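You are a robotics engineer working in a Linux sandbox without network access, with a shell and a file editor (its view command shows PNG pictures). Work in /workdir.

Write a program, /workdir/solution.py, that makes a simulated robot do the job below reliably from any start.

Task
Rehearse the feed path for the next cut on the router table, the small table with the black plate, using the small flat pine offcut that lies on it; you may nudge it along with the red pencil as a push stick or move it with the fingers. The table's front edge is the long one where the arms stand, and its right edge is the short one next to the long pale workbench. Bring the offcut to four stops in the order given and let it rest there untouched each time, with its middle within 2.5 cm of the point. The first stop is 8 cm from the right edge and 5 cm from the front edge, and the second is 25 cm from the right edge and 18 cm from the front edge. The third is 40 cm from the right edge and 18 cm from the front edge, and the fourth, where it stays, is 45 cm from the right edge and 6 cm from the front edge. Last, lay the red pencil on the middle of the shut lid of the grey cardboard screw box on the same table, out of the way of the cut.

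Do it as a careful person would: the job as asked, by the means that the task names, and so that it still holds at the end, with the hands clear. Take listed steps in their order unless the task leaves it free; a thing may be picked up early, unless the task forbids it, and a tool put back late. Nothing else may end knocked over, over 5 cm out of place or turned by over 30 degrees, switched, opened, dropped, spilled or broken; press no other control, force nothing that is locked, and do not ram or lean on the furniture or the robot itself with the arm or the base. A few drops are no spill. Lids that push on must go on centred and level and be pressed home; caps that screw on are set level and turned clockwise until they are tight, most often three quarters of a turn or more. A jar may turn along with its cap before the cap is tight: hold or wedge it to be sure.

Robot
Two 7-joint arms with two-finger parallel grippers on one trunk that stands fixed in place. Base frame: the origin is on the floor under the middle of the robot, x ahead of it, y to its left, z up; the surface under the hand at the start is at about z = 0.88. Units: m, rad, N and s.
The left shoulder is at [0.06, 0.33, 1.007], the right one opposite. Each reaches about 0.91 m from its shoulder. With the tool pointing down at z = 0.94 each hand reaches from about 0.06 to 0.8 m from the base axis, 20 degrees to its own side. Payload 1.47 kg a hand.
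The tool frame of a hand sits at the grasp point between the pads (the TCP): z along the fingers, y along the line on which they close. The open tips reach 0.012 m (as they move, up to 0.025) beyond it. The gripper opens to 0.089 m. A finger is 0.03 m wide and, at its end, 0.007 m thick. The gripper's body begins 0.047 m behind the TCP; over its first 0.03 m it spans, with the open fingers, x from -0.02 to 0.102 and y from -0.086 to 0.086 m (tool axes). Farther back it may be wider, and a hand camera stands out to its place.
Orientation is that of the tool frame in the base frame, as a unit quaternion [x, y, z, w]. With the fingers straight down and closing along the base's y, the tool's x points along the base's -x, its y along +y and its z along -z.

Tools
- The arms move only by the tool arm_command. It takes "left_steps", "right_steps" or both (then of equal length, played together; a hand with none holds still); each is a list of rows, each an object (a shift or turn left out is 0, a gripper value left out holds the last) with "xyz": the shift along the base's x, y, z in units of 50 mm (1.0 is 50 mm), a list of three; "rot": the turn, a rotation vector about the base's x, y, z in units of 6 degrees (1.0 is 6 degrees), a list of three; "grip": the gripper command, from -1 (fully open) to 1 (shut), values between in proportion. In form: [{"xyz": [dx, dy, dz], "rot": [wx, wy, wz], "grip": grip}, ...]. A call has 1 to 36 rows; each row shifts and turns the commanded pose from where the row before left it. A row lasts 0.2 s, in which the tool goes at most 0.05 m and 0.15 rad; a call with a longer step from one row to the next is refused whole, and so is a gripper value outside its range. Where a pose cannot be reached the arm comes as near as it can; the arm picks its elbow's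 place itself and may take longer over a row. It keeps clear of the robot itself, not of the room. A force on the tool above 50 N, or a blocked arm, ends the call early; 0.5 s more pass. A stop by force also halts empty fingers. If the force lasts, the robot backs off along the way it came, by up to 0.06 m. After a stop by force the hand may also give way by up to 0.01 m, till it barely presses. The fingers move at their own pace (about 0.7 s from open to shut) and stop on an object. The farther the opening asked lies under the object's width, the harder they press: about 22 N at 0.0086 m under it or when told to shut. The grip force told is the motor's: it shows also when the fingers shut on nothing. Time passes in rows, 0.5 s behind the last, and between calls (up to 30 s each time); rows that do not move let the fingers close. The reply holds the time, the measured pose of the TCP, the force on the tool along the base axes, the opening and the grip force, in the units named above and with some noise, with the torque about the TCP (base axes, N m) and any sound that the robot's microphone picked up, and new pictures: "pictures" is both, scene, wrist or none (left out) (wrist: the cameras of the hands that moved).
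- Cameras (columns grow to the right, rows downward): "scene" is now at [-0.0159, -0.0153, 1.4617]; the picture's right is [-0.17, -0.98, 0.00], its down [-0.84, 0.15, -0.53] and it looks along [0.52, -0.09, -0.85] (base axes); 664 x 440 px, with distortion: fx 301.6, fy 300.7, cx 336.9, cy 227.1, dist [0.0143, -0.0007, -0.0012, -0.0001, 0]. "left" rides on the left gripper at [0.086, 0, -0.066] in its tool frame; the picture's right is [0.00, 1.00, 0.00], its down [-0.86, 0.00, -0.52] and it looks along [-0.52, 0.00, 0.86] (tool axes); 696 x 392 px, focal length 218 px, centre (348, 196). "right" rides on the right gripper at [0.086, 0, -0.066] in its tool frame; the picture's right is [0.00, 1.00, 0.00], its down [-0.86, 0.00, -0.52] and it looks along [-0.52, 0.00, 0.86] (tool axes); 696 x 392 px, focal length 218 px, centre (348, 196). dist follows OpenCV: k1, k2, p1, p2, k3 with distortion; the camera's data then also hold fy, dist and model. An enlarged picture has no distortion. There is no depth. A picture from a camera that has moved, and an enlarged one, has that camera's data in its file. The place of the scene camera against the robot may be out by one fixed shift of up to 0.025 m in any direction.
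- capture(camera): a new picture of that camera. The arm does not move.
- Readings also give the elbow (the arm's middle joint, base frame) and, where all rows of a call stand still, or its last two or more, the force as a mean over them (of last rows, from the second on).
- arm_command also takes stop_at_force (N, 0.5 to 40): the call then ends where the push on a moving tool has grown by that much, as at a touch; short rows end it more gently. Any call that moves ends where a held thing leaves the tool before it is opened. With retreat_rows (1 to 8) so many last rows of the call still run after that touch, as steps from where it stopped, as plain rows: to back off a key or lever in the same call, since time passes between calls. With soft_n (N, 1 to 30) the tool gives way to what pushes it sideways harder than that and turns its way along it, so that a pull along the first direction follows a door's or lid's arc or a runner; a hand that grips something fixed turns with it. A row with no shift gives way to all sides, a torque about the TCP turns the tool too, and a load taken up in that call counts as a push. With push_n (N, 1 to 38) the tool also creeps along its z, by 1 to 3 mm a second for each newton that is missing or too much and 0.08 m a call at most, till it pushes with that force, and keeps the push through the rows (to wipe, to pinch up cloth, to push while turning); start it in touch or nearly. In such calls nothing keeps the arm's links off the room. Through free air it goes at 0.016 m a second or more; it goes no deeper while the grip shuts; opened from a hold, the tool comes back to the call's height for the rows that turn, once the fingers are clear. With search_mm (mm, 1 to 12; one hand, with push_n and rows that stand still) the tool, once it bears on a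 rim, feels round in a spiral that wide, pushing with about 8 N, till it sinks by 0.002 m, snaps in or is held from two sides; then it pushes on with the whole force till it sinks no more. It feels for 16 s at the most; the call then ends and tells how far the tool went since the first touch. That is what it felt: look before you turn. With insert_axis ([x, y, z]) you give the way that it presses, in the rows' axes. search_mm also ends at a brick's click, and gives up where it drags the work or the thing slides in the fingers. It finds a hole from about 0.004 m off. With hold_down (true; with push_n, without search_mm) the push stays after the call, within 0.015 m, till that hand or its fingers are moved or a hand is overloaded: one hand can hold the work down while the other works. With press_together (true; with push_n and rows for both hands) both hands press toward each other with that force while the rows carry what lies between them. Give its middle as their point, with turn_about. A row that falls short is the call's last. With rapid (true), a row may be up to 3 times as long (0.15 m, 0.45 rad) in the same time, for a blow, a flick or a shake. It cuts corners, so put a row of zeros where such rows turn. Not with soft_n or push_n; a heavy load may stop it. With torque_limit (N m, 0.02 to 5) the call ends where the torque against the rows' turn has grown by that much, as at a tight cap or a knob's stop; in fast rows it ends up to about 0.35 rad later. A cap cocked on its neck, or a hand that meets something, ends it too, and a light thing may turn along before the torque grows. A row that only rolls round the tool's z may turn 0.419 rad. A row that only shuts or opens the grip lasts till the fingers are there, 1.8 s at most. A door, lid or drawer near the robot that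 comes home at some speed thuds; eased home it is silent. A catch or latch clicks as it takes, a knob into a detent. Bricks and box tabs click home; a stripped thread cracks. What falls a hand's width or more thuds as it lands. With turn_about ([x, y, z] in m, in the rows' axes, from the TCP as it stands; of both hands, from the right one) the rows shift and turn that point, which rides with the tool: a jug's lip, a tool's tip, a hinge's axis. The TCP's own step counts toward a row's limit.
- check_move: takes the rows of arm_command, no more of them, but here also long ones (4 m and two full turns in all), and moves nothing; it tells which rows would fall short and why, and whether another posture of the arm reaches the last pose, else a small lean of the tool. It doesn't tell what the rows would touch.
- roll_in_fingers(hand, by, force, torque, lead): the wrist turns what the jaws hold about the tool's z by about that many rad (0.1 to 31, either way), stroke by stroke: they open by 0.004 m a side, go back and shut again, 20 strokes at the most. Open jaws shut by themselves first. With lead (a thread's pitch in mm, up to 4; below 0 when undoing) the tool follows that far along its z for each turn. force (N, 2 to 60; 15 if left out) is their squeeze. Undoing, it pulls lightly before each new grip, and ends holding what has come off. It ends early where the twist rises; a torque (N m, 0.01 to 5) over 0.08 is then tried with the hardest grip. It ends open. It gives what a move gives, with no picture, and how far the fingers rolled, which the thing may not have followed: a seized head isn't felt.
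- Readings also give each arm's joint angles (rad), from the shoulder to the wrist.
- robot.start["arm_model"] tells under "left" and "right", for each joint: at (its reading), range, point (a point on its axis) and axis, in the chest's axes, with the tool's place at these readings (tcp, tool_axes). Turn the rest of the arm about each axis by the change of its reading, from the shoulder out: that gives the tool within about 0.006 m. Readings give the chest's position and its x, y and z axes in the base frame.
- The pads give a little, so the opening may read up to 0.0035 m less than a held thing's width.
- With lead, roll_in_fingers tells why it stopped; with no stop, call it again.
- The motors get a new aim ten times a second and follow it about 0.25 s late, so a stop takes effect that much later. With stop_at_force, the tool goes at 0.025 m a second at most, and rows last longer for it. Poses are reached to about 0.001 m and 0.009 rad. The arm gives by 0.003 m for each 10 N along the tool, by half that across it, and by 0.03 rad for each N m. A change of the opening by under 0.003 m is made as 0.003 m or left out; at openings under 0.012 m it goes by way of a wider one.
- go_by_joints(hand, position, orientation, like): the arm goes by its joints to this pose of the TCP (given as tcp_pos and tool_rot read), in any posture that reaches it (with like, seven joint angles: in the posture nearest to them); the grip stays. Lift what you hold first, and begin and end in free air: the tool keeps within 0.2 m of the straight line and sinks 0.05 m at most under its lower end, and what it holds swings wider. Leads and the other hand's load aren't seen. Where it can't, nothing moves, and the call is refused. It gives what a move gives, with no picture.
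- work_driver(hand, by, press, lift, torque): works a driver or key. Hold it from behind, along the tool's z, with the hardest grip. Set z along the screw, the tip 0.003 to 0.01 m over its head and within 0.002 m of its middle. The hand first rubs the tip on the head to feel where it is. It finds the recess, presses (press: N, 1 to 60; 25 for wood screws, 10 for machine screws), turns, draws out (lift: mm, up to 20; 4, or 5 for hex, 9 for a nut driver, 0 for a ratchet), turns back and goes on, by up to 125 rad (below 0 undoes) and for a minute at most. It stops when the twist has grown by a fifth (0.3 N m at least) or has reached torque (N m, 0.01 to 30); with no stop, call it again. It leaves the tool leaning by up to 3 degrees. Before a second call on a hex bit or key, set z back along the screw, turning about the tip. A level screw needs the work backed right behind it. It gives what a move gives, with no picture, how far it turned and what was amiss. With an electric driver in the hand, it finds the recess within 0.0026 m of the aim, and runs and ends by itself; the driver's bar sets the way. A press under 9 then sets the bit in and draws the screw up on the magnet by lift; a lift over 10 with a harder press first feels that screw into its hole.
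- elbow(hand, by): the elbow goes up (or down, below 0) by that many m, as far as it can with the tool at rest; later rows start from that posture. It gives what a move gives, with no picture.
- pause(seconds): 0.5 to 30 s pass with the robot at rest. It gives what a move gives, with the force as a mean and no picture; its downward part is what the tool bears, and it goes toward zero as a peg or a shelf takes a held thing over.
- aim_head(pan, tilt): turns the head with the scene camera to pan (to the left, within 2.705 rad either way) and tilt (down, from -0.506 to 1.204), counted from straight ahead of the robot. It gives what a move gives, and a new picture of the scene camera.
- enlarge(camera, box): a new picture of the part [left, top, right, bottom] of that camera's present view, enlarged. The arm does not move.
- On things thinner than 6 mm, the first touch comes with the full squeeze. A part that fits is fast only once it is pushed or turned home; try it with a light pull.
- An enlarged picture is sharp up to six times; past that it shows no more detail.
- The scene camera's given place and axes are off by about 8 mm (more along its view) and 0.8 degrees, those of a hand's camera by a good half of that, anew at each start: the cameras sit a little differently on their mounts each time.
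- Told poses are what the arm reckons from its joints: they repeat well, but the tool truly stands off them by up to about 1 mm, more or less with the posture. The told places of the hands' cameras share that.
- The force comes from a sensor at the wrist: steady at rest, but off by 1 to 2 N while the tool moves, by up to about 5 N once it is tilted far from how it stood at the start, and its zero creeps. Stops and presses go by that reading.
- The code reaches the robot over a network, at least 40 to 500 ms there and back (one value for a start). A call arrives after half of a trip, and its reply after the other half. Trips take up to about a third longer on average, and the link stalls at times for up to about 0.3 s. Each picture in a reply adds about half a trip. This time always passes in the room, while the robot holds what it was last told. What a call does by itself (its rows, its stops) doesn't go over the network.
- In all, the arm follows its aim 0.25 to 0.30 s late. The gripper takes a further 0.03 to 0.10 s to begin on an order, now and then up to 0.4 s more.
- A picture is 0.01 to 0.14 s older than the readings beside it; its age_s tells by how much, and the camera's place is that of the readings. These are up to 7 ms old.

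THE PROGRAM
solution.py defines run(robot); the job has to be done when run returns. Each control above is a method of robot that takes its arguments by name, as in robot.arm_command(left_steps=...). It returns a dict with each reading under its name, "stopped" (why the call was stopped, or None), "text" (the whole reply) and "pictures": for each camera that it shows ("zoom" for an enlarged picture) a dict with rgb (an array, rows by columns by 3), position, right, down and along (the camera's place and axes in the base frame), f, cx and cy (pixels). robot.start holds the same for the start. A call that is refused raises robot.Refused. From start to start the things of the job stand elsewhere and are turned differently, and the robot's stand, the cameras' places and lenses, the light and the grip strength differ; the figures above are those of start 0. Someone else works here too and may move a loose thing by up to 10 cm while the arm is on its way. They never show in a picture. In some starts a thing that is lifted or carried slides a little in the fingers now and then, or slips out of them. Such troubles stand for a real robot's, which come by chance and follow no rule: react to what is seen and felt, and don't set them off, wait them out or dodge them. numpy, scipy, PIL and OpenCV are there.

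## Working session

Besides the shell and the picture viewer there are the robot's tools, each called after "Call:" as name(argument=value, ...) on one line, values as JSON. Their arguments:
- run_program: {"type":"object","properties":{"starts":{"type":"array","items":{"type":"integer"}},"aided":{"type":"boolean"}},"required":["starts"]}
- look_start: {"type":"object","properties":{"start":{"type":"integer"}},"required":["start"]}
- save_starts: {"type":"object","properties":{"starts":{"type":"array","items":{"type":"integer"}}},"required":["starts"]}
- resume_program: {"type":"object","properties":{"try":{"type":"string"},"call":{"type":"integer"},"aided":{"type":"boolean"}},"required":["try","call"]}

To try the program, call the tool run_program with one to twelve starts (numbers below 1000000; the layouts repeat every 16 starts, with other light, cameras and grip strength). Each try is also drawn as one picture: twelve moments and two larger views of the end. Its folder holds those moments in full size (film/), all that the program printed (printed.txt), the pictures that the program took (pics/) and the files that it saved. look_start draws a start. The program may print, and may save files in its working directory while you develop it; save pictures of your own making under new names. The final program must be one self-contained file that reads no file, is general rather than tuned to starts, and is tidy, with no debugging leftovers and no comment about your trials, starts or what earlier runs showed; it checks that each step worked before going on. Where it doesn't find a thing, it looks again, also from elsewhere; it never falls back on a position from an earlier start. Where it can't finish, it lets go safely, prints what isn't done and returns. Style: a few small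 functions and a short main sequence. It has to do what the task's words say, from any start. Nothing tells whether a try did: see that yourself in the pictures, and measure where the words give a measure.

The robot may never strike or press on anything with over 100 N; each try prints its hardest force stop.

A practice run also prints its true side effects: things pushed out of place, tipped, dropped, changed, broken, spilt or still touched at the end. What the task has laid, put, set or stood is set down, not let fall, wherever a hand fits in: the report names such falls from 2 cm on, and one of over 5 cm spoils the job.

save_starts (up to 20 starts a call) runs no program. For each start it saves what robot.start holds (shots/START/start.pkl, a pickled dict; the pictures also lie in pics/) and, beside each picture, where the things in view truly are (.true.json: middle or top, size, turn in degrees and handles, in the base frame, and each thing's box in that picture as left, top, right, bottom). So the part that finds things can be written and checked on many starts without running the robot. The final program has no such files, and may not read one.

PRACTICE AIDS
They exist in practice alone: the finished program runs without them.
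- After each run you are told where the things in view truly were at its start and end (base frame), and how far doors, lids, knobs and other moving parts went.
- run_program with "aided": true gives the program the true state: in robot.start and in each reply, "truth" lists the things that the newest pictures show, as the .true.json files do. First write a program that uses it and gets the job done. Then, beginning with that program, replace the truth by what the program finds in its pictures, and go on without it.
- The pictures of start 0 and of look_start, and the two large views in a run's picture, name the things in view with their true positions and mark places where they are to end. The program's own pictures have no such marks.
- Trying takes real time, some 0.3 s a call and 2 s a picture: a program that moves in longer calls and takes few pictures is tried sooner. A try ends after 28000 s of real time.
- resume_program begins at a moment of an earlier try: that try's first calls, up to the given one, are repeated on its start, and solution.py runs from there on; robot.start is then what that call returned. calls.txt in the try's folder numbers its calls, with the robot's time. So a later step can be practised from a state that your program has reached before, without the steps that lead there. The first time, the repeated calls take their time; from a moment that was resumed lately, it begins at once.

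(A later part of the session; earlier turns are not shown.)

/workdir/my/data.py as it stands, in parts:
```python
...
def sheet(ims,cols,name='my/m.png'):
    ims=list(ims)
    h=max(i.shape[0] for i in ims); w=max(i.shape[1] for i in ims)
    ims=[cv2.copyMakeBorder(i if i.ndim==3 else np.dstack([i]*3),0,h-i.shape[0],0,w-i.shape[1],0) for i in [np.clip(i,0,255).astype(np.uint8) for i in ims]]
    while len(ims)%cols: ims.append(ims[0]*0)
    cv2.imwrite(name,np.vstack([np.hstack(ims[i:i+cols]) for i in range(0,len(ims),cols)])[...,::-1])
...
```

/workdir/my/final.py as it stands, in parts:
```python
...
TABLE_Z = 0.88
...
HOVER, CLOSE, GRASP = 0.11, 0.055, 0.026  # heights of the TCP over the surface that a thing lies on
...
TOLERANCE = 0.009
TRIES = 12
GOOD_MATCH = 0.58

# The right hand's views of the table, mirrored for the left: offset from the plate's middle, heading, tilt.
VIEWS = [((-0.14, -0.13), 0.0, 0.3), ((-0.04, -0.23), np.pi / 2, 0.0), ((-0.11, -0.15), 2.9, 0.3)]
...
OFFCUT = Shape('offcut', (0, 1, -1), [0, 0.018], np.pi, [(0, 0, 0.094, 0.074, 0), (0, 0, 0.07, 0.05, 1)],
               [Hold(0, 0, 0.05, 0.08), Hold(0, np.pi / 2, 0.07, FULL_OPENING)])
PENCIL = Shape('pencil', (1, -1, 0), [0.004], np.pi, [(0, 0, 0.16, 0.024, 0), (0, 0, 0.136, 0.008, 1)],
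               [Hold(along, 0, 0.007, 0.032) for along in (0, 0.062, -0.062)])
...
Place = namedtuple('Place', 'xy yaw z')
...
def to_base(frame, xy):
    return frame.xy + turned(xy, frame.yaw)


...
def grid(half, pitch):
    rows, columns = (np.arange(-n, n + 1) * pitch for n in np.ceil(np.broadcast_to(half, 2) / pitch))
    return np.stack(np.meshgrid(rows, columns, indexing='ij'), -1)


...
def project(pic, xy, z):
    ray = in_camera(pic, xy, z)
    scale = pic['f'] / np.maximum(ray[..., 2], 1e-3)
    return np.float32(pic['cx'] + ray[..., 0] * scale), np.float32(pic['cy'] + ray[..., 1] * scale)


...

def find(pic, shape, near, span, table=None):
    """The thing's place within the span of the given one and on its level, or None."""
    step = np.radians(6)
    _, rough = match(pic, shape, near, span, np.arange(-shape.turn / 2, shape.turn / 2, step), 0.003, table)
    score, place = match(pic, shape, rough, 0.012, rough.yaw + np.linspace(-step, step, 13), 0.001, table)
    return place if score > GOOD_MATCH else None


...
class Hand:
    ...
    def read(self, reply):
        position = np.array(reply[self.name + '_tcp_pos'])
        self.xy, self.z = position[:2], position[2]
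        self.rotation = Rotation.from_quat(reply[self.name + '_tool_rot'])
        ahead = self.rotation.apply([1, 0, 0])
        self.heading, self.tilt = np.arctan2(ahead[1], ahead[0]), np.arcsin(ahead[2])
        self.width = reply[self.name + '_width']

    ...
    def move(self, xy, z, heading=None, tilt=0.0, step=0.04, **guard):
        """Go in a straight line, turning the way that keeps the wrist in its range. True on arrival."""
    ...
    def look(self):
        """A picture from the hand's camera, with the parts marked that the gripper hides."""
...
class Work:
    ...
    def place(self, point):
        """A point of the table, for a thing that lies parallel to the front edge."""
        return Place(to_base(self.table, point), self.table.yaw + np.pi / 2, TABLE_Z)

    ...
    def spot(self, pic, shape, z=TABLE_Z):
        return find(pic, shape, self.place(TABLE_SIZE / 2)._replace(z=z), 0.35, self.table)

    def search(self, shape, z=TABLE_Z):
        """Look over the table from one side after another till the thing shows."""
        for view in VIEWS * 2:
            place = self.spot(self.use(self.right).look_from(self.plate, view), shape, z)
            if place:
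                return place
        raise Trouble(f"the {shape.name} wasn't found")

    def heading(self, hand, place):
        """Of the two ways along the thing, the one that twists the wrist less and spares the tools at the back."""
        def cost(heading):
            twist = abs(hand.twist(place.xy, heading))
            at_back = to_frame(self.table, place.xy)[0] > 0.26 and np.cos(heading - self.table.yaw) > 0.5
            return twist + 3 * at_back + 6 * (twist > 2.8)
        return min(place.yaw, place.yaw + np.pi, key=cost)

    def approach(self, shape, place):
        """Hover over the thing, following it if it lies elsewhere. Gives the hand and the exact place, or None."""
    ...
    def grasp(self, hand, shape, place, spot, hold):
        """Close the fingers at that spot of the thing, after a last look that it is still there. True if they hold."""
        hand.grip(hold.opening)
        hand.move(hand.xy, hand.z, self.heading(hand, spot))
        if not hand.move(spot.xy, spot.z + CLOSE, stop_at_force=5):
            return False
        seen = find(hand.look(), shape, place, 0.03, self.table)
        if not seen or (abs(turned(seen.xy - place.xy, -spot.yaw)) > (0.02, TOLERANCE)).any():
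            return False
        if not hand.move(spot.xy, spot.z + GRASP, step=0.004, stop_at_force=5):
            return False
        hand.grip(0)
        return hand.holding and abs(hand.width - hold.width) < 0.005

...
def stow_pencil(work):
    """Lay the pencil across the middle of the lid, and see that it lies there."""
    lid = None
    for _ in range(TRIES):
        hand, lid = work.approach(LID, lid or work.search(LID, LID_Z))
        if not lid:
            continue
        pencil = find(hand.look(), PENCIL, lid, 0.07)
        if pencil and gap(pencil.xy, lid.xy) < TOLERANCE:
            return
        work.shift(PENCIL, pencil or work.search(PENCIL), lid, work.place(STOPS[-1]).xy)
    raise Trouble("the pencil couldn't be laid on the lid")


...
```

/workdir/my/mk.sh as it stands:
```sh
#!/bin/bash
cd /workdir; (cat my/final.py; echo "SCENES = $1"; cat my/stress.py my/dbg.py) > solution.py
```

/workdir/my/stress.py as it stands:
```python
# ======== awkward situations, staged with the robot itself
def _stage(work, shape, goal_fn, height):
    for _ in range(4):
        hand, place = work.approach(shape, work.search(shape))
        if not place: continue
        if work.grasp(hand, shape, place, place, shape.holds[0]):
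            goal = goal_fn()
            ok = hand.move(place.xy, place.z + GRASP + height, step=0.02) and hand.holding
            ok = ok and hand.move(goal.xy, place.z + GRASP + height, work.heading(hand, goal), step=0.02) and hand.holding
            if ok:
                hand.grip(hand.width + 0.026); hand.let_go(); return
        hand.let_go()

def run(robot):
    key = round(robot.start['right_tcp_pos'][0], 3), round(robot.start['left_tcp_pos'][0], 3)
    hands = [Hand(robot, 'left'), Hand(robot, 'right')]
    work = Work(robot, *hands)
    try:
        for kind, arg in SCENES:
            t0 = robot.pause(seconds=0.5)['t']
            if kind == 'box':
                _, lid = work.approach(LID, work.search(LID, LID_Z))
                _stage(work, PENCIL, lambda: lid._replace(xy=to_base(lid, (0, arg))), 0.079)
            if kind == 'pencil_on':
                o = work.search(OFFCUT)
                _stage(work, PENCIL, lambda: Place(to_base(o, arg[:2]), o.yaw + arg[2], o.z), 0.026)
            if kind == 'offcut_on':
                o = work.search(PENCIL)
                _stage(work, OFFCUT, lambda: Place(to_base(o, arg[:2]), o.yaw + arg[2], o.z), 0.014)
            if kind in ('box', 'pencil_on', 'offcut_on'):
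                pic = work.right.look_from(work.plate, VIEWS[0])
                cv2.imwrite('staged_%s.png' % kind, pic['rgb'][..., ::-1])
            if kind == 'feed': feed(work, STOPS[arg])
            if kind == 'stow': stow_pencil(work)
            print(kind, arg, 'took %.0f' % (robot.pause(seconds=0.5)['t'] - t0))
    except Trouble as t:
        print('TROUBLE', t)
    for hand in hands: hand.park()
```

View /workdir/my/m.png

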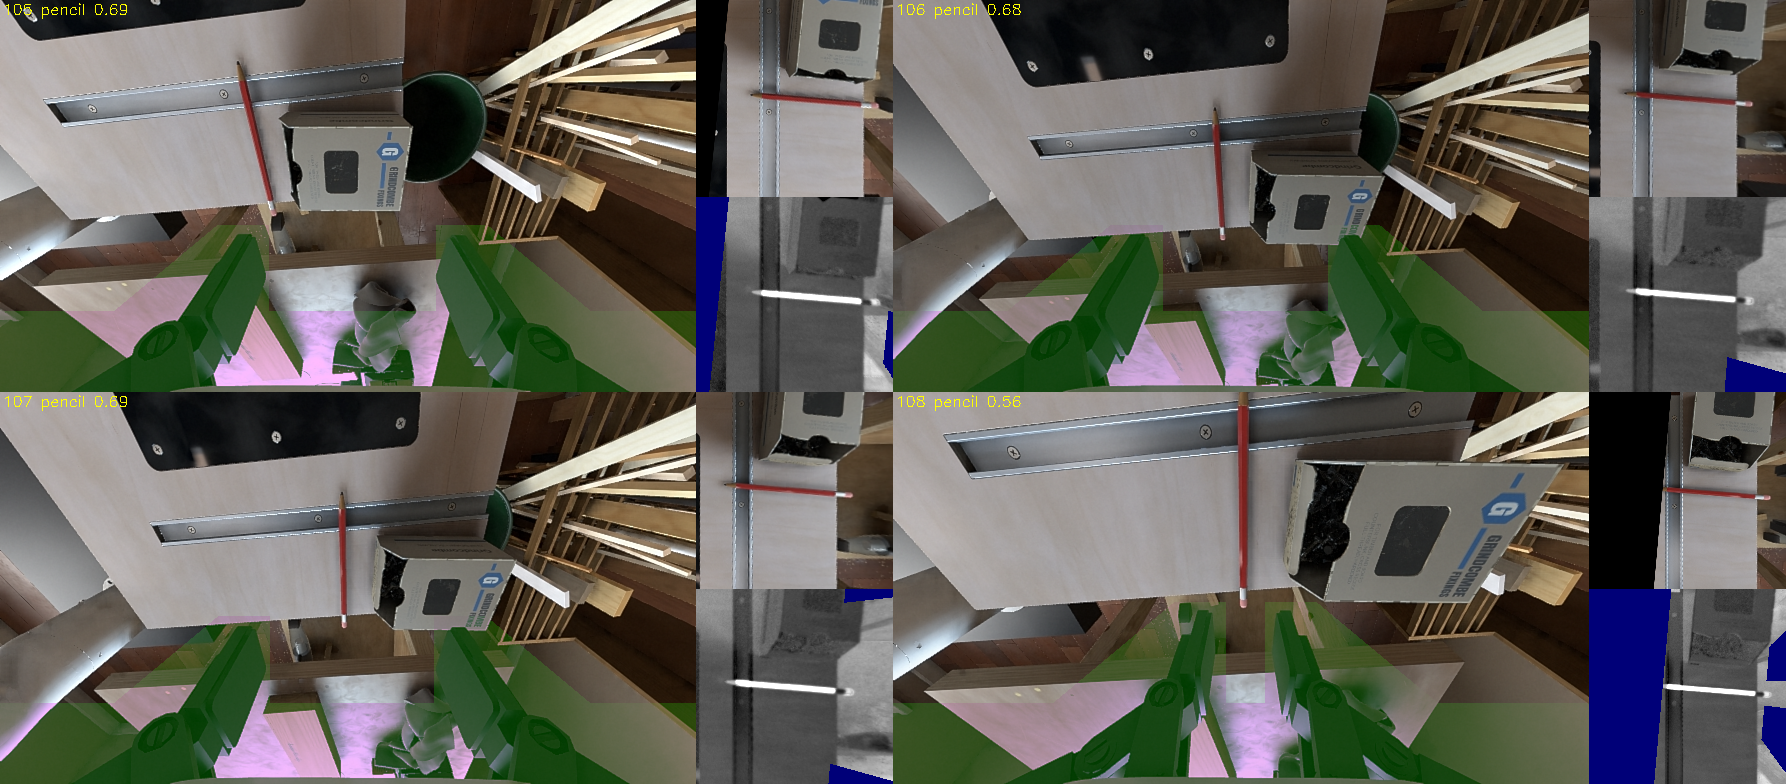

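```bash
cd /workdir && python3 - <<'E'
s=open('my/final.py').read()
def rep(a,b):
    global s
    assert s.count(a)==1,a
    s=s.replace(a,b)
rep("GOOD_MATCH = 0.58\n","GOOD_MATCH = 0.58\nFULL_SIZE_MATCH = 0.78  # more than a thing scores that lies lower down and so looks too small\n")
rep("def find(pic, shape, near, span, table=None):","def find(pic, shape, near, span, table=None, least=GOOD_MATCH):")
rep("place if score > GOOD_MATCH else","place if score > least else")
rep("PENCIL, lid, 0.07)","PENCIL, lid, 0.05, least=FULL_SIZE_MATCH)")
open('my/final.py','w').write(s)
s=open('my/stress.py').read()
rep("def _stage(work, shape, goal_fn, height):","def _stage(work, shape, goal_fn, height, known=None):")
rep("work.approach(shape, work.search(shape))","work.approach(shape, known or work.search(shape)); known = None")
rep("ok = hand.move(place.xy, place.z + GRASP + height,","ok = hand.move(place.xy, TABLE_Z + GRASP + height,")
rep("hand.move(goal.xy, place.z + GRASP + height,","hand.move(goal.xy, TABLE_Z + GRASP + height,")
rep("to_base(lid, (0, arg))), 0.079)","to_base(lid, (0, arg))), 0.079, find(work.right.look(), PENCIL, lid, 0.05, least=0.78))")
rep("'staged_%s.png' % kind","'staged_%s_%d.png' % (kind, t0)")
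open('my/stress.py','w').write(s)
E
my/mk.sh "[('feed',3),('box',0.062),('stow',0),('box',0.076),('stow',0),('box',0.04),('stow',0),('box',0.053),('stow',0)]"
```

```text
(no output)
```

Call:
run_program(starts=[17,29], aided=true)

```text
start 17: the program ran to its end; ended at 409 s after 226 calls; force stops 0; side effects: pencil was dropped, not set down; picture: runs/012_start17/film.png
truly, at the start (base frame, m): pine scrap middle [0.433, -0.013, 0.889], turned 85.0 degrees; router table front edge top [0.25, 0.05, 0.88], turned -90.0 degrees; black insert plate top [0.4, 0.05, 0.88], turned -90.0 degrees; router table top top [0.4, 0.05, 0.88], turned -90.0 degrees; pencil middle [0.296, -0.225, 0.884], turned -24.0 degrees; screw box lid middle [0.601, -0.239, 0.945], turned to -0.0 degrees (shut 0.0, open 150.0); cream driver bit middle [0.557, 0.183, 0.909], turned to -0.0 degrees (shut 0.0, open 360.0); screw box middle [0.592, -0.238, 0.912], turned -96.0 degrees; cream driver trigger middle [0.61, 0.235, 0.911], slid to -0.0 (shut 0.0, open 0.008); impact driver middle [0.633, 0.248, 0.915], turned -85.0 degrees
truly, at the end (base frame, m): pine scrap middle [0.266, 0.148, 0.889], turned 90.0 degrees; router table front edge top [0.25, 0.05, 0.88], turned -90.0 degrees; black insert plate top [0.4, 0.05, 0.88], turned -90.0 degrees; router table top top [0.4, 0.05, 0.88], turned -90.0 degrees; pencil middle [0.522, -0.232, 0.884], turned 86.0 degrees; screw box lid middle [0.602, -0.247, 0.945], turned to -0.0 degrees (shut 0.0, open 150.0); thick pine board middle [0.39, -0.61, 0.897], turned -87.0 degrees; five amp hour battery middle [0.616, 0.361, 0.917], turned -85.0 degrees; grey rag middle [0.617, -0.567, 0.908], its own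 corners [[0.582, -0.504, 0.885], [0.681, -0.576, 0.887], [0.522, -0.68, 0.915], [0.654, -0.543, 0.944]], 20% lying open; screw box middle [0.594, -0.248, 0.912], turned -84.0 degrees; cream driver trigger middle [0.61, 0.235, 0.911], slid to -0.0 (shut 0.0, open 0.008); cream driver bit middle [0.557, 0.183, 0.909], turned to -0.0 degrees (shut 0.0, open 360.0); router speed dial middle [0.636, -0.709, 0.97], turned to 120.0 degrees (shut 0.0, open 240.0); trim router middle [0.637, -0.75, 1.024], turned 180.0 degrees; impact driver middle [0.633, 0.248, 0.915], turned -85.0 degrees; router switch middle [0.599, -0.75, 0.964], slid to -0.0 (shut 0.0, open 0.009)
truly, parts that move: screw box lid turns from 0 (shut) to 150 (open) degrees: -0 at the start, -0 to 0.2 on the way, -0 at the end; cream driver bit turns from 0 (shut) to 360 (open) degrees: -0 at the start, -0 to -0 on the way, -0 at the end; cream driver trigger slides from 0 (shut) to 8 (open) mm: -0 at the start, -0 to -0 on the way, -0 at the end; router speed dial turns from 0 (shut) to 240 (open) degrees: 120 at the start, 120 to 120 on the way, 120 at the end; router switch slides from 0 (shut) to 9 (open) mm: -0 at the start, -0 to -0 on the way, -0 at the end; back right corner plate screw slides from 0 (shut) to 8 (open) mm: -0 at the start, -0 to -0 on the way, -0 at the end; right side plate screw slides from 0 (shut) to 8 (open) mm: -0 at the start, -0 to -0 on the way, -0 at the end; front right middle plate screw slides from 0 (shut) to 8 (open) mm: -0 at the start, -0 to -0 on the way, -0 at the end
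feed 3 took 45
box 0.062 took 47
TROUBLE the pencil couldn't be laid on the lid

start 29: the program ran to its end; ended at 569 s after 334 calls; force stops 0; side effects: none; picture: runs/012_start29/film.png
truly, at the start (base frame, m): pine scrap middle [0.468, 0.084, 0.889], turned -173.0 degrees; router table front edge top [0.35, 0.05, 0.88], turned -90.0 degrees; black insert plate top [0.5, 0.05, 0.88], turned -90.0 degrees; router table top top [0.5, 0.05, 0.88], turned -90.0 degrees; pencil middle [0.423, -0.204, 0.884], turned 70.0 degrees; screw box lid middle [0.701, -0.239, 0.945], turned to -0.0 degrees (shut 0.0, open 150.0); cream driver bit middle [0.657, 0.183, 0.909], turned to -0.0 degrees (shut 0.0, open 360.0); screw box middle [0.692, -0.238, 0.912], turned -96.0 degrees; cream driver trigger middle [0.71, 0.235, 0.911], slid to -0.0 (shut 0.0, open 0.008); impact driver middle [0.733, 0.247, 0.915], turned -85.0 degrees
truly, at the end (base frame, m): pine scrap middle [0.364, 0.15, 0.889], turned -90.0 degrees; router table front edge top [0.35, 0.05, 0.88], turned -90.0 degrees; black insert plate top [0.5, 0.05, 0.88], turned -90.0 degrees; router table top top [0.5, 0.05, 0.88], turned -90.0 degrees; pencil middle [0.625, -0.235, 0.883], turned 82.0 degrees; screw box lid middle [0.701, -0.238, 0.945], turned to -0.0 degrees (shut 0.0, open 150.0); thick pine board middle [0.49, -0.61, 0.897], turned -87.0 degrees
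truly, parts that move: screw box lid turns from 0 (shut) to 150 (open) degrees: -0 at the start, -0 to -0 on the way, -0 at the end; cream driver bit turns from 0 (shut) to 360 (open) degrees: -0 at the start, -0 to -0 on the way, -0 at the end; cream driver trigger slides from 0 (shut) to 8 (open) mm: -0 at the start, -0 to -0 on the way, -0 at the end; back right middle plate screw slides from 0 (shut) to 8 (open) mm: -0 at the start, -0 to -0 on the way, -0 at the end; front right middle plate screw slides from 0 (shut) to 8 (open) mm: -0 at the start, -0 to -0 on the way, -0 at the end; front left corner plate screw slides from 0 (shut) to 8 (open) mm: -0 at the start, -0 to -0 on the way, -0 at the end; left side plate screw slides from 0 (shut) to 8 (open) mm: -0 at the start, -0 to -0 on the way, -0 at the end; front right corner plate screw slides from 0 (shut) to 8 (open) mm: -0 at the start, -0 to -0 on the way, -0 at the end
feed 3 took 43
box 0.062 took 46
stow 0 took 142
box 0.076 took 40
TROUBLE the pencil couldn't be laid on the lid
```

```bash
cd /workdir && cat > my/brief.py <<'E'
import sys,re
T=open(sys.argv[1]+'/trace.txt').read().split('\n')
t0=float(sys.argv[2]); t1=float(sys.argv[3]) if len(sys.argv)>3 else 1e9
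t=0
for l in T:
    m=re.search(r' t=(\S+)',l)
    if m: t=float(m[1])
    if not t0<=t<=t1: continue
    if l.startswith('  FIND'):
        if 'screw box' in l and float(re.search(r'score (\S+)',l)[1])>.6 or 'z=0.945' in l and 'pencil' in l and float(re.search(r'score (\S+)',l)[1])<.7: continue
        print(l[7:])
    elif 'stopped' in l or re.search(r'n=\d+ [35] t=',l) or ('gf=2' in l and 'n=1 ' in l and 'w=0.00' in l):
        print('   ',l[6:l.index(' q=')], 'STOP' if 'stopped' in l else '')
E
python3 my/brief.py runs/012_start17 110 | head -70
```

```text
14 screw box z=0.945 score 0.52 at [0.366 0.213] yaw -180 err [-235.  452.]
18 pencil z=0.880 score 0.93 at [ 0.521 -0.227] yaw 86 err [-1.  5.]
19 pencil z=0.880 score 0.90 at [ 0.521 -0.227] yaw 86 err [-1.  5.]
    n=2 5 t=148.4 pos=[0.5202, -0.2273, 0.9425] w=0.0315 gf=0.0 F=[0.4, 0.0, 0.6] STOP
22 pencil z=0.880 score 0.92 at [ 0.521 -0.227] yaw 86 err [-1.  5.]
23 pencil z=0.880 score 0.89 at [ 0.522 -0.226] yaw 86 err [-0.  6.]
    n=2 5 t=169.9 pos=[0.5219, -0.226, 0.9412] w=0.0319 gf=0.0 F=[-0.7, -0.4, 0.5] STOP
26 pencil z=0.880 score 0.93 at [ 0.521 -0.227] yaw 86 err [-1.  5.]
27 pencil z=0.880 score 0.90 at [ 0.521 -0.227] yaw 86 err [-1.  5.]
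    n=3 5 t=191.3 pos=[0.523, -0.187, 0.9558] w=0.0319 gf=0.2 F=[0.4, 0.2, 0.4] STOP
30 pencil z=0.880 score 0.92 at [ 0.521 -0.227] yaw 86 err [-1.  5.]
31 pencil z=0.880 score 0.90 at [ 0.521 -0.228] yaw 86 err [-1.  4.]
    n=3 5 t=213.3 pos=[0.5236, -0.189, 0.9561] w=0.0323 gf=0.2 F=[0.3, 0.1, 0.1] STOP
34 pencil z=0.880 score 0.92 at [ 0.521 -0.226] yaw 86 err [-1.  6.]
35 pencil z=0.880 score 0.89 at [ 0.521 -0.227] yaw 86 err [-1.  5.]
    n=3 5 t=235.1 pos=[0.518, -0.2633, 0.9575] w=0.0323 gf=0.0 F=[0.5, 0.3, 0.3] STOP
38 pencil z=0.880 score 0.93 at [ 0.521 -0.227] yaw 86 err [-1.  5.]
39 pencil z=0.880 score 0.90 at [ 0.521 -0.227] yaw 86 err [-1.  5.]
    n=3 5 t=257.7 pos=[0.5175, -0.273, 0.9497] w=0.0315 gf=0.0 F=[0.5, -0.1, 0.2] STOP
42 pencil z=0.880 score 0.92 at [ 0.521 -0.227] yaw 86 err [-1.  5.]
43 pencil z=0.880 score 0.90 at [ 0.521 -0.227] yaw 86 err [-1.  5.]
    n=2 5 t=280.0 pos=[0.5204, -0.2261, 0.9629] w=0.0319 gf=0.1 F=[0.1, 0.3, 0.6] STOP
46 pencil z=0.880 score 0.92 at [ 0.521 -0.227] yaw 86 err [-1.  5.]
47 pencil z=0.880 score 0.89 at [ 0.521 -0.227] yaw 86 err [-1.  5.]
    n=2 5 t=303.3 pos=[0.5213, -0.2268, 0.963] w=0.0315 gf=0.2 F=[0.6, 0.2, 0.9] STOP
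50 pencil z=0.880 score 0.92 at [ 0.521 -0.227] yaw 86 err [-1.  5.]
51 pencil z=0.880 score 0.90 at [ 0.521 -0.227] yaw 86 err [-1.  5.]
    n=3 5 t=327.1 pos=[0.5251, -0.1656, 0.9352] w=0.0319 gf=0.0 F=[0.2, -0.1, 0.2] 
52 pencil z=0.880 score 0.72 at [ 0.524 -0.192] yaw 86 err [ 2. 40.]
55 pencil z=0.880 score 0.92 at [ 0.521 -0.228] yaw 86 err [-1.  4.]
56 pencil z=0.880 score 0.90 at [ 0.521 -0.227] yaw 86 err [-1.  5.]
    n=3 5 t=352.4 pos=[0.5249, -0.1642, 0.9349] w=0.0315 gf=0.1 F=[0.4, 0.1, 0.3] 
57 pencil z=0.880 score 0.73 at [ 0.523 -0.203] yaw 86 err [ 1. 29.]
60 pencil z=0.880 score 0.92 at [ 0.521 -0.228] yaw 86 err [-1.  4.]
61 pencil z=0.880 score 0.90 at [ 0.522 -0.226] yaw 86 err [-0.  6.]
    n=3 5 t=376.9 pos=[0.5173, -0.2795, 0.9425] w=0.0319 gf=0.3 F=[0.6, -0.1, 0.5] STOP
64 pencil z=0.880 score 0.92 at [ 0.521 -0.227] yaw 86 err [-1.  5.]
65 pencil z=0.880 score 0.90 at [ 0.522 -0.226] yaw 86 err [-0.  6.]
    n=3 5 t=400.8 pos=[0.518, -0.2806, 0.9424] w=0.0319 gf=0.6 F=[0.6, -0.9, 1.8] STOP
```

```bash
cd /workdir && python3 - <<'E'
s=open('my/final.py').read()
def rep(a,b):
    global s
    assert s.count(a)==1,a
    s=s.replace(a,b)
rep("hand.move(hand.xy, hand.z, self.heading(hand, spot))","hand.move(spot.xy, hand.z, self.heading(hand, spot))")
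rep("> (0.02, TOLERANCE)).any()","> (0.02 + abs(hold.along), TOLERANCE)).any()")
open('my/final.py','w').write(s)
E
my/mk.sh "[('feed',3),('box',0.062),('stow',0),('box',0.076),('stow',0),('box',0.04),('stow',0),('box',0.053),('stow',0)]"
```

```text
(no output)
```

Call:
run_program(starts=[17,29], aided=true)

```text
start 17: the program ran to its end; ended at 615 s after 365 calls; force stops 0; side effects: none; picture: runs/013_start17/film.png
truly, at the start (base frame, m): pine scrap middle [0.433, -0.013, 0.889], turned 85.0 degrees; router table front edge top [0.25, 0.05, 0.88], turned -90.0 degrees; black insert plate top [0.4, 0.05, 0.88], turned -90.0 degrees; router table top top [0.4, 0.05, 0.88], turned -90.0 degrees; pencil middle [0.296, -0.225, 0.884], turned -24.0 degrees; screw box lid middle [0.601, -0.239, 0.945], turned to -0.0 degrees (shut 0.0, open 150.0); cream driver bit middle [0.557, 0.183, 0.909], turned to -0.0 degrees (shut 0.0, open 360.0); screw box middle [0.592, -0.238, 0.912], turned -96.0 degrees; cream driver trigger middle [0.61, 0.235, 0.911], slid to -0.0 (shut 0.0, open 0.008); impact driver middle [0.633, 0.248, 0.915], turned -85.0 degrees
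truly, at the end (base frame, m): pine scrap middle [0.266, 0.148, 0.889], turned 90.0 degrees; router table front edge top [0.25, 0.05, 0.88], turned -90.0 degrees; black insert plate top [0.4, 0.05, 0.88], turned -90.0 degrees; router table top top [0.4, 0.05, 0.88], turned -90.0 degrees; pencil middle [0.599, -0.242, 0.95], turned 84.0 degrees; screw box lid middle [0.601, -0.239, 0.945], turned to -0.0 degrees (shut 0.0, open 150.0); thick pine board middle [0.39, -0.61, 0.897], turned -87.0 degrees; five amp hour battery middle [0.616, 0.361, 0.917], turned -85.0 degrees; grey rag middle [0.617, -0.567, 0.908], its own corners [[0.582, -0.504, 0.885], [0.681, -0.576, 0.887], [0.522, -0.68, 0.915], [0.654, -0.543, 0.944]], 20% lying open; screw box middle [0.592, -0.238, 0.912], turned -96.0 degrees; cream driver trigger middle [0.61, 0.235, 0.911], slid to -0.0 (shut 0.0, open 0.008); cream driver bit middle [0.557, 0.183, 0.909], turned to -0.0 degrees (shut 0.0, open 360.0); router speed dial middle [0.636, -0.709, 0.97], turned to 120.0 degrees (shut 0.0, open 240.0); trim router middle [0.637, -0.75, 1.024], turned 180.0 degrees; impact driver middle [0.633, 0.248, 0.915], turned -85.0 degrees; router switch middle [0.599, -0.75, 0.964], slid to -0.0 (shut 0.0, open 0.009)
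truly, parts that move: screw box lid turns from 0 (shut) to 150 (open) degrees: -0 at the start, -0 to -0 on the way, -0 at the end; cream driver bit turns from 0 (shut) to 360 (open) degrees: -0 at the start, -0 to -0 on the way, -0 at the end; cream driver trigger slides from 0 (shut) to 8 (open) mm: -0 at the start, -0 to -0 on the way, -0 at the end; router speed dial turns from 0 (shut) to 240 (open) degrees: 120 at the start, 120 to 120 on the way, 120 at the end; router switch slides from 0 (shut) to 9 (open) mm: -0 at the start, -0 to -0 on the way, -0 at the end; right side plate screw slides from 0 (shut) to 8 (open) mm: -0 at the start, -0 to -0 on the way, -0 at the end; front right middle plate screw slides from 0 (shut) to 8 (open) mm: -0 at the start, -0 to -0 on the way, -0 at the end; front right corner plate screw slides from 0 (shut) to 8 (open) mm: -0 at the start, -0 to -0 on the way, -0 at the end
feed 3 took 46
box 0.062 took 46
stow 0 took 138
box 0.076 took 40
stow 0 took 132
box 0.04 took 39
stow 0 took 41
box 0.053 took 39
stow 0 took 52

start 29: the program ran to its end; ended at 737 s after 437 calls; force stops 0; side effects: none; picture: runs/013_start29/film.png
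truly, at the start (base frame, m): pine scrap middle [0.468, 0.084, 0.889], turned -173.0 degrees; router table front edge top [0.35, 0.05, 0.88], turned -90.0 degrees; black insert plate top [0.5, 0.05, 0.88], turned -90.0 degrees; router table top top [0.5, 0.05, 0.88], turned -90.0 degrees; pencil middle [0.423, -0.204, 0.884], turned 70.0 degrees; screw box lid middle [0.701, -0.239, 0.945], turned to -0.0 degrees (shut 0.0, open 150.0); cream driver bit middle [0.657, 0.183, 0.909], turned to -0.0 degrees (shut 0.0, open 360.0); screw box middle [0.692, -0.238, 0.912], turned -96.0 degrees; cream driver trigger middle [0.71, 0.235, 0.911], slid to -0.0 (shut 0.0, open 0.008); impact driver middle [0.733, 0.247, 0.915], turned -85.0 degrees
truly, at the end (base frame, m): pine scrap middle [0.364, 0.149, 0.889], turned -90.0 degrees; router table front edge top [0.35, 0.05, 0.88], turned -90.0 degrees; black insert plate top [0.5, 0.05, 0.88], turned -90.0 degrees; router table top top [0.5, 0.05, 0.88], turned -90.0 degrees; pencil middle [0.7, -0.245, 0.949], turned 84.0 degrees; screw box lid middle [0.702, -0.239, 0.945], turned to -0.0 degrees (shut 0.0, open 150.0); thick pine board middle [0.49, -0.61, 0.897], turned -87.0 degrees
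truly, parts that move: screw box lid turns from 0 (shut) to 150 (open) degrees: -0 at the start, -0 to -0 on the way, -0 at the end; cream driver bit turns from 0 (shut) to 360 (open) degrees: -0 at the start, -0 to -0 on the way, -0 at the end; cream driver trigger slides from 0 (shut) to 8 (open) mm: -0 at the start, -0 to -0 on the way, -0 at the end; front right middle plate screw slides from 0 (shut) to 8 (open) mm: -0 at the start, -0 to -0 on the way, -0 at the end; back right middle plate screw slides from 0 (shut) to 8 (open) mm: -0 at the start, -0 to -0 on the way, -0 at the end; front left corner plate screw slides from 0 (shut) to 8 (open) mm: -0 at the start, -0 to -0 on the way, -0 at the end; left side plate screw slides from 0 (shut) to 8 (open) mm: -0 at the start, -0 to -0 on the way, -0 at the end; front right corner plate screw slides from 0 (shut) to 8 (open) mm: -0 at the start, -0 to -0 on the way, -0 at the end
feed 3 took 44
box 0.062 took 46
stow 0 took 139
box 0.076 took 42
stow 0 took 165
box 0.04 took 40
stow 0 took 43
box 0.053 took 40
stow 0 took 142
```

```bash
cd /workdir && python3 - <<'E'
import sys,pickle; sys.path.insert(0,'my')
from final import *
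L=pickle.load(open('runs/013_start17/finds.pkl','rb'))
for name,pic,tr,f in L:
    if name=='screw box' and f['score']<.6:
        T=Place(*f['table']); break
name,pic,tr,f=L[2]
xy=to_base(T,grid([.26,.38],.001)+[.23,.35])
a=cv2.remap(pic['rgb'],*project(pic,xy,.88),cv2.INTER_LINEAR)[::-1,::-1].copy()
for r in np.arange(0,.71,.05):
    c=int(round(380-(r-.35)*1000)); cv2.line(a,(c,500),(c,520),(255,255,0)); cv2.putText(a,'%d'%round(r*100),(c-8,498),0,.4,(255,255,0))
for r in np.arange(0,.46,.05):
    c=int(round(260-(r-.23)*1000)); cv2.line(a,(0,c),(20,c),(255,255,0)); cv2.putText(a,'%d'%round(r*100),(22,c+4),0,.4,(255,255,0))
cv2.imwrite('my/m.png',a[...,::-1])
s=open('my/stress.py').read()
s=s.replace("def _stage(work, shape, goal_fn, height, known=None):","def _stage(work, shape, goal_fn, height, known=None, n=0):")
s=s.replace("if work.grasp(hand, shape, place, place, shape.holds[0]):","if work.grasp(hand, shape, place, place._replace(yaw=place.yaw + shape.holds[n].turn), shape.holds[n]):")
s=s.replace("            if kind in ('box', 'pencil_on', 'offcut_on'):","""            if kind == 'offcut_at':
                _stage(work, OFFCUT, lambda: work.place(arg[:2])._replace(yaw=arg[2]), 0.008, n=1)
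            if kind == 'pencil_at':
                _stage(work, PENCIL, lambda: work.place(arg[:2])._replace(yaw=arg[2]), 0.008)
            if kind not in ('feed', 'stow'):""")
open('my/stress.py','w').write(s)
E
my/mk.sh "[('feed',1),('pencil_on',(0,0.031,0)),('feed',2),('pencil_on',(0.05,0.0,0.5)),('feed',1),('offcut_on',(0.0,0.0,1.5)),('feed',2),('offcut_on',(0.03,0.018,0.0)),('feed',1),('offcut_on',(0.05,0.0,0.7)),('feed',3),('stow',0)]"
```

```text
(no output)
```

View /workdir/my/m.png

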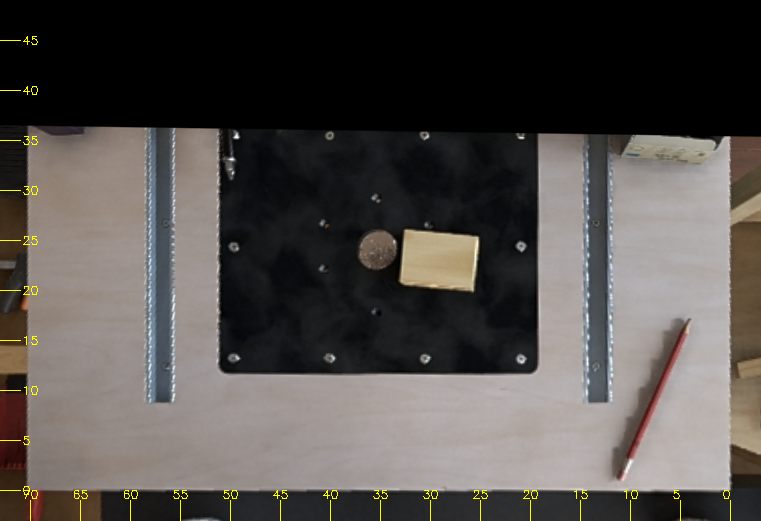

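Call:
run_program(starts=[18,25], aided=true)

```text
start 18: the program ran to its end; ended at 747 s after 389 calls; force stops 0; side effects: none; picture: runs/014_start18/film.png
truly, at the start (base frame, m): pine scrap middle [0.554, 0.047, 0.889], turned 93.0 degrees; router table front edge top [0.25, 0.05, 0.88], turned -90.0 degrees; black insert plate top [0.4, 0.05, 0.88], turned -90.0 degrees; router table top top [0.4, 0.05, 0.88], turned -90.0 degrees; pencil middle [0.287, -0.154, 0.884], turned -49.0 degrees; screw box lid middle [0.601, -0.239, 0.945], turned to -0.0 degrees (shut 0.0, open 150.0); front left middle plate screw middle [0.338, 0.099, 0.873], slid to -0.0 (shut 0.0, open 0.008); front left corner plate screw middle [0.338, 0.195, 0.873], slid to -0.0 (shut 0.0, open 0.008); front right middle plate screw middle [0.337, 0.003, 0.873], slid to -0.0 (shut 0.0, open 0.008); cream driver bit middle [0.557, 0.183, 0.909], turned to -0.0 degrees (shut 0.0, open 360.0); front right corner plate screw middle [0.337, -0.093, 0.873], slid to -0.0 (shut 0.0, open 0.008); cream driver trigger middle [0.61, 0.235, 0.911], slid to -0.0 (shut 0.0, open 0.008); impact driver middle [0.633, 0.248, 0.915], turned -85.0 degrees; screw box middle [0.592, -0.238, 0.912], turned -96.0 degrees; five amp hour battery middle [0.616, 0.361, 0.917], turned -85.0 degrees
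truly, at the end (base frame, m): pine scrap middle [0.274, 0.026, 0.895], turned -2.0 degrees; router table front edge top [0.25, 0.05, 0.88], turned -90.0 degrees; black insert plate top [0.4, 0.05, 0.88], turned -90.0 degrees; router table top top [0.4, 0.05, 0.88], turned -90.0 degrees; pencil middle [0.266, 0.02, 0.884], turned 90.0 degrees; screw box lid middle [0.601, -0.239, 0.945], turned to -0.0 degrees (shut 0.0, open 150.0); thick pine board middle [0.39, -0.61, 0.897], turned -87.0 degrees; five amp hour battery middle [0.616, 0.361, 0.917], turned -85.0 degrees; grey rag middle [0.617, -0.567, 0.908], its own corners [[0.582, -0.504, 0.885], [0.681, -0.576, 0.887], [0.522, -0.68, 0.915], [0.654, -0.543, 0.944]], 20% lying open; front left corner plate screw middle [0.338, 0.195, 0.873], slid to -0.0 (shut 0.0, open 0.008); screw box middle [0.592, -0.238, 0.912], turned -96.0 degrees; cream driver trigger middle [0.61, 0.235, 0.911], slid to -0.0 (shut 0.0, open 0.008); cream driver bit middle [0.557, 0.183, 0.909], turned to -0.0 degrees (shut 0.0, open 360.0); router speed dial middle [0.636, -0.709, 0.97], turned to 120.0 degrees (shut 0.0, open 240.0); trim router middle [0.637, -0.75, 1.024], turned 180.0 degrees; impact driver middle [0.633, 0.248, 0.915], turned -85.0 degrees
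truly, parts that move: screw box lid turns from 0 (shut) to 150 (open) degrees: -0 at the start, -0 to -0 on the way, -0 at the end; front left middle plate screw slides from 0 (shut) to 8 (open) mm: -0 at the start, -0 to -0 on the way, -0 at the end; front left corner plate screw slides from 0 (shut) to 8 (open) mm: -0 at the start, -0 to -0 on the way, -0 at the end; front right middle plate screw slides from 0 (shut) to 8 (open) mm: -0 at the start, -0 to -0 on the way, -0 at the end; cream driver bit turns from 0 (shut) to 360 (open) degrees: -0 at the start, -0 to -0 on the way, -0 at the end; front right corner plate screw slides from 0 (shut) to 8 (open) mm: -0 at the start, -0 to -0 on the way, -0 at the end; cream driver trigger slides from 0 (shut) to 8 (open) mm: -0 at the start, -0 to -0 on the way, -0 at the end; chamfer bit turns from 0 (shut) to 360 (open) degrees: -0 at the start, -0 to -0 on the way, -0 at the end
feed 1 took 51
pencil_on (0, 0.031, 0) took 38
feed 2 took 134
pencil_on (0.05, 0.0, 0.5) took 37
feed 1 took 136
offcut_on (0.0, 0.0, 1.5) took 35
TROUBLE the offcut couldn't be brought to its stop

start 25: the program ran to its end; ended at 617 s after 378 calls; force stops 0; side effects: scrap on the floor; picture: runs/014_start25/film.png
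truly, at the start (base frame, m): pine scrap middle [0.403, -0.083, 0.889], turned -90.0 degrees; router table front edge top [0.3, 0.05, 0.88], turned -90.0 degrees; black insert plate top [0.45, 0.05, 0.88], turned -90.0 degrees; router table top top [0.45, 0.05, 0.88], turned -90.0 degrees; pencil middle [0.339, -0.221, 0.884], turned -19.0 degrees; screw box lid middle [0.651, -0.239, 0.945], turned to -0.0 degrees (shut 0.0, open 150.0); front left middle plate screw middle [0.388, 0.099, 0.873], slid to -0.0 (shut 0.0, open 0.008); front right middle plate screw middle [0.387, 0.003, 0.873], slid to -0.0 (shut 0.0, open 0.008); screw box middle [0.642, -0.238, 0.912], turned -96.0 degrees; cream driver bit middle [0.607, 0.183, 0.909], turned to -0.0 degrees (shut 0.0, open 360.0); thick pine board middle [0.44, -0.61, 0.897], turned -87.0 degrees; cream driver trigger middle [0.66, 0.235, 0.911], slid to -0.0 (shut 0.0, open 0.008); impact driver middle [0.683, 0.248, 0.915], turned -85.0 degrees
truly, at the end (base frame, m): pine scrap middle [0.303, -0.081, 0.009], turned -18.0 degrees; router table front edge top [0.3, 0.05, 0.88], turned -90.0 degrees; black insert plate top [0.45, 0.05, 0.88], turned -90.0 degrees; router table top top [0.45, 0.05, 0.88], turned -90.0 degrees; pencil middle [0.48, -0.044, 0.884], turned 88.0 degrees; screw box lid middle [0.651, -0.239, 0.945], turned to -0.0 degrees (shut 0.0, open 150.0); thick pine board middle [0.44, -0.61, 0.897], turned -87.0 degrees; five amp hour battery middle [0.666, 0.36, 0.917], turned -85.0 degrees; grey rag middle [0.667, -0.567, 0.908], its own corners [[0.632, -0.505, 0.885], [0.731, -0.577, 0.887], [0.572, -0.68, 0.915], [0.704, -0.543, 0.944]], 20% lying open
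truly, parts that move: screw box lid turns from 0 (shut) to 150 (open) degrees: -0 at the start, -0 to -0 on the way, -0 at the end; front left middle plate screw slides from 0 (shut) to 8 (open) mm: -0 at the start, -0 to -0 on the way, -0 at the end; front right middle plate screw slides from 0 (shut) to 8 (open) mm: -0 at the start, -0 to -0 on the way, -0 at the end; cream driver bit turns from 0 (shut) to 360 (open) degrees: -0 at the start, -0 to -0 on the way, -0 at the end; cream driver trigger slides from 0 (shut) to 8 (open) mm: -0 at the start, -0 to -0 on the way, -0 at the end; right side plate screw slides from 0 (shut) to 8 (open) mm: -0 at the start, -0 to -0 on the way, -0 at the end; back right corner plate screw slides from 0 (shut) to 8 (open) mm: -0 at the start, -0 to -0 on the way, -0 at the end; back right middle plate screw slides from 0 (shut) to 8 (open) mm: -0 at the start, -0 to -0 on the way, -0 at the end
feed 1 took 41
pencil_on (0, 0.031, 0) took 30
feed 2 took 113
pencil_on (0.05, 0.0, 0.5) took 31
feed 1 took 118
offcut_on (0.0, 0.0, 1.5) took 30
feed 2 took 58
offcut_on (0.03, 0.018, 0.0) took 30
feed 1 took 38
offcut_on (0.05, 0.0, 0.7) took 31
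TROUBLE the offcut wasn't found
```

```bash
cd /workdir && python3 my/brief.py runs/014_start18 425 560 | head -50; echo; python3 my/brief.py runs/014_start25 490 | head -30; python3 - <<'E'
import sys,glob,cv2; sys.path.insert(0,'my')
from data import sheet
fs=sorted(glob.glob('runs/014_start18/staged_off*'))+sorted(glob.glob('runs/014_start25/staged_off*'))
print(fs)
sheet([cv2.imread(f)[...,::-1].copy() for f in fs],2)
E
```

```text
48 offcut z=0.880 score 0.83 at [ 0.383 -0.05 ] yaw -90 err [-2.  0.]
49 pencil z=0.880 score 0.92 at [0.265 0.026] yaw -90 err [0. 6.]
50 offcut z=0.880 score 0.84 at [ 0.384 -0.05 ] yaw -90 err [-1.  0.]
51 offcut z=0.880 score 0.88 at [ 0.384 -0.052] yaw -90 err [-1. -2.]
    n=2 5 t=448.6 pos=[0.3843, -0.0519, 0.9347] w=0.0800 gf=0.0 F=[0.4, 0.0, 0.1] 
52 offcut z=0.880 score 0.87 at [ 0.385 -0.052] yaw -90 err [ 0. -2.]
    n=8 5 t=451.8 pos=[0.384, -0.0513, 0.906] w=0.0800 gf=0.0 F=[0.2, 0.0, 0.3] 
53 offcut z=0.880 score 0.81 at [0.272 0.027] yaw -0 err [-2.  1.]
54 pencil z=0.880 score 0.61 at [0.265 0.025] yaw -90 err [-1.  5.]
55 pencil z=0.880 score 0.60 at [0.265 0.024] yaw -90 err [-1.  4.]
    n=2 5 t=484.6 pos=[0.2647, 0.0249, 0.936] w=0.0315 gf=0.1 F=[0.4, -0.1, 0.0] 
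56 pencil z=0.880 score 0.52 at [0.264 0.024] yaw -90 err [-2.  4.]
57 offcut z=0.880 score 0.81 at [0.272 0.027] yaw -0 err [-2.  1.]
58 pencil z=0.880 score 0.61 at [0.265 0.026] yaw -90 err [-1.  6.]
59 pencil z=0.880 score 0.60 at [0.265 0.024] yaw -90 err [-1.  4.]
    n=2 5 t=507.5 pos=[0.2658, 0.0242, 0.9352] w=0.0315 gf=0.0 F=[0.4, 0.3, 0.2] 
60 pencil z=0.880 score 0.52 at [0.264 0.024] yaw -90 err [-2.  4.]
61 offcut z=0.880 score 0.81 at [0.272 0.027] yaw -0 err [-2.  1.]
62 pencil z=0.880 score 0.62 at [0.265 0.026] yaw -90 err [-1.  6.]
63 pencil z=0.880 score 0.59 at [0.265 0.024] yaw -90 err [-1.  4.]
    n=2 5 t=531.2 pos=[0.2655, -0.0373, 0.9347] w=0.0324 gf=0.1 F=[0.3, 0.1, 0.1] 
64 pencil z=0.880 score 0.51 at [ 0.265 -0.003] yaw -90 err [ -1. -23.]
65 offcut z=0.880 score 0.81 at [0.272 0.027] yaw -0 err [-2.  1.]
66 pencil z=0.880 score 0.62 at [0.265 0.026] yaw -90 err [-1.  6.]
67 pencil z=0.880 score 0.59 at [0.265 0.024] yaw -90 err [-1.  4.]
    n=2 5 t=553.8 pos=[0.265, -0.0373, 0.9351] w=0.0315 gf=0.1 F=[0.4, 0.1, 0.0] 
68 pencil z=0.880 score 0.50 at [ 0.265 -0.003] yaw -90 err [ -1. -23.]

70 offcut z=0.880 score 0.83 at [0.322 0.001] yaw -90 err [-0. -2.]
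    n=2 5 t=499.2 pos=[0.3214, 0.0012, 0.9354] w=0.0799 gf=0.0 F=[1.3, 0.0, 0.0] 
71 offcut z=0.880 score 0.79 at [0.322 0.001] yaw -90 err [-0. -2.]
    n=8 5 t=502.0 pos=[0.3214, 0.0003, 0.9051] w=0.0799 gf=0.0 F=[1.7, 0.2, 0.0] 
    n=13 3 t=511.6 pos=[0.4333, -0.0535, 0.9057] w=0.0520 gf=28.2 F=[1.4, 0.3, 0.4] STOP
72 offcut z=0.880 score 0.81 at [ 0.435 -0.05 ] yaw -90 err [1. 1.]
73 pencil z=0.880 score 0.90 at [0.299 0.03 ] yaw -89 err [-1.  6.]
74 offcut z=0.880 score 0.81 at [ 0.434 -0.05 ] yaw -90 err [-0.  1.]
75 offcut z=0.880 score 0.86 at [ 0.434 -0.052] yaw -90 err [-0. -1.]
    n=2 5 t=539.1 pos=[0.4337, -0.0524, 0.9348] w=0.0796 gf=0.1 F=[1.2, 0.0, 0.0] 
76 offcut z=0.880 score 0.85 at [ 0.434 -0.052] yaw -90 err [-0. -1.]
    n=8 5 t=541.9 pos=[0.4338, -0.0521, 0.906] w=0.0796 gf=0.0 F=[1.6, 0.0, -0.1] 
77 offcut z=0.880 score 0.76 at [ 0.295 -0.013] yaw -51 err [-2.  2.]
78 pencil z=0.880 score 0.62 at [0.299 0.044] yaw -88 err [-1. 20.]
79 pencil z=0.880 score 0.68 at [0.299 0.042] yaw -90 err [-1. 18.]
    n=2 5 t=569.6 pos=[0.2988, 0.0416, 0.9352] w=0.0317 gf=0.0 F=[1.5, 0.0, 0.2] 
80 pencil z=0.880 score 0.70 at [0.299 0.054] yaw -89 err [-1. 30.]
    n=8 5 t=572.2 pos=[0.2991, 0.0427, 0.9052] w=0.0317 gf=0.0 F=[1.5, -0.1, 0.4] 
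    n=1  t=573.5 pos=[0.2991, 0.0427, 0.9052] w=0.0076 gf=28.4 F=[1.1, -0.1, 0.3] 
    n=1  t=574.3 pos=[0.2981, 0.0415, 0.9097] w=0.0076 gf=28.1 F=[1.6, -0.1, -0.3] 
    n=1  t=575.1 pos=[0.2989, 0.0424, 0.9111] w=0.0076 gf=28.1 F=[1.3, -0.2, -0.4] 
    n=13  t=579.4 pos=[0.5216, -0.0416, 0.9322] w=0.0000 gf=23.4 F=[1.3, -0.2, 0.3] STOP
    n=1  t=580.5 pos=[0.5221, -0.0415, 0.9624] w=0.0000 gf=22.6 F=[1.3, 0.3, -0.1] 
81 offcut z=0.880 score 0.44 at [0.565 0.219] yaw -0 err [262. 300.]
82 offcut z=0.880 score 0.38 at [ 0.53  -0.131] yaw -0 err [227. -50.]
83 offcut z=0.880 score 0.41 at [0.506 0.045] yaw 5 err [203. 126.]
84 offcut z=0.880 score 0.44 at [0.568 0.219] yaw -0 err [265. 300.]
85 offcut z=0.880 score 0.39 at [ 0.427 -0.131] yaw 2 err [124. -50.]
86 offcut z=0.880 score 0.42 at [0.563 0.22 ] yaw -0 err [260. 301.]
['runs/014_start18/staged_offcut_on_432.png', 'runs/014_start25/staged_offcut_on_365.png', 'runs/014_start25/staged_offcut_on_455.png', 'runs/014_start25/staged_offcut_on_525.png']
```

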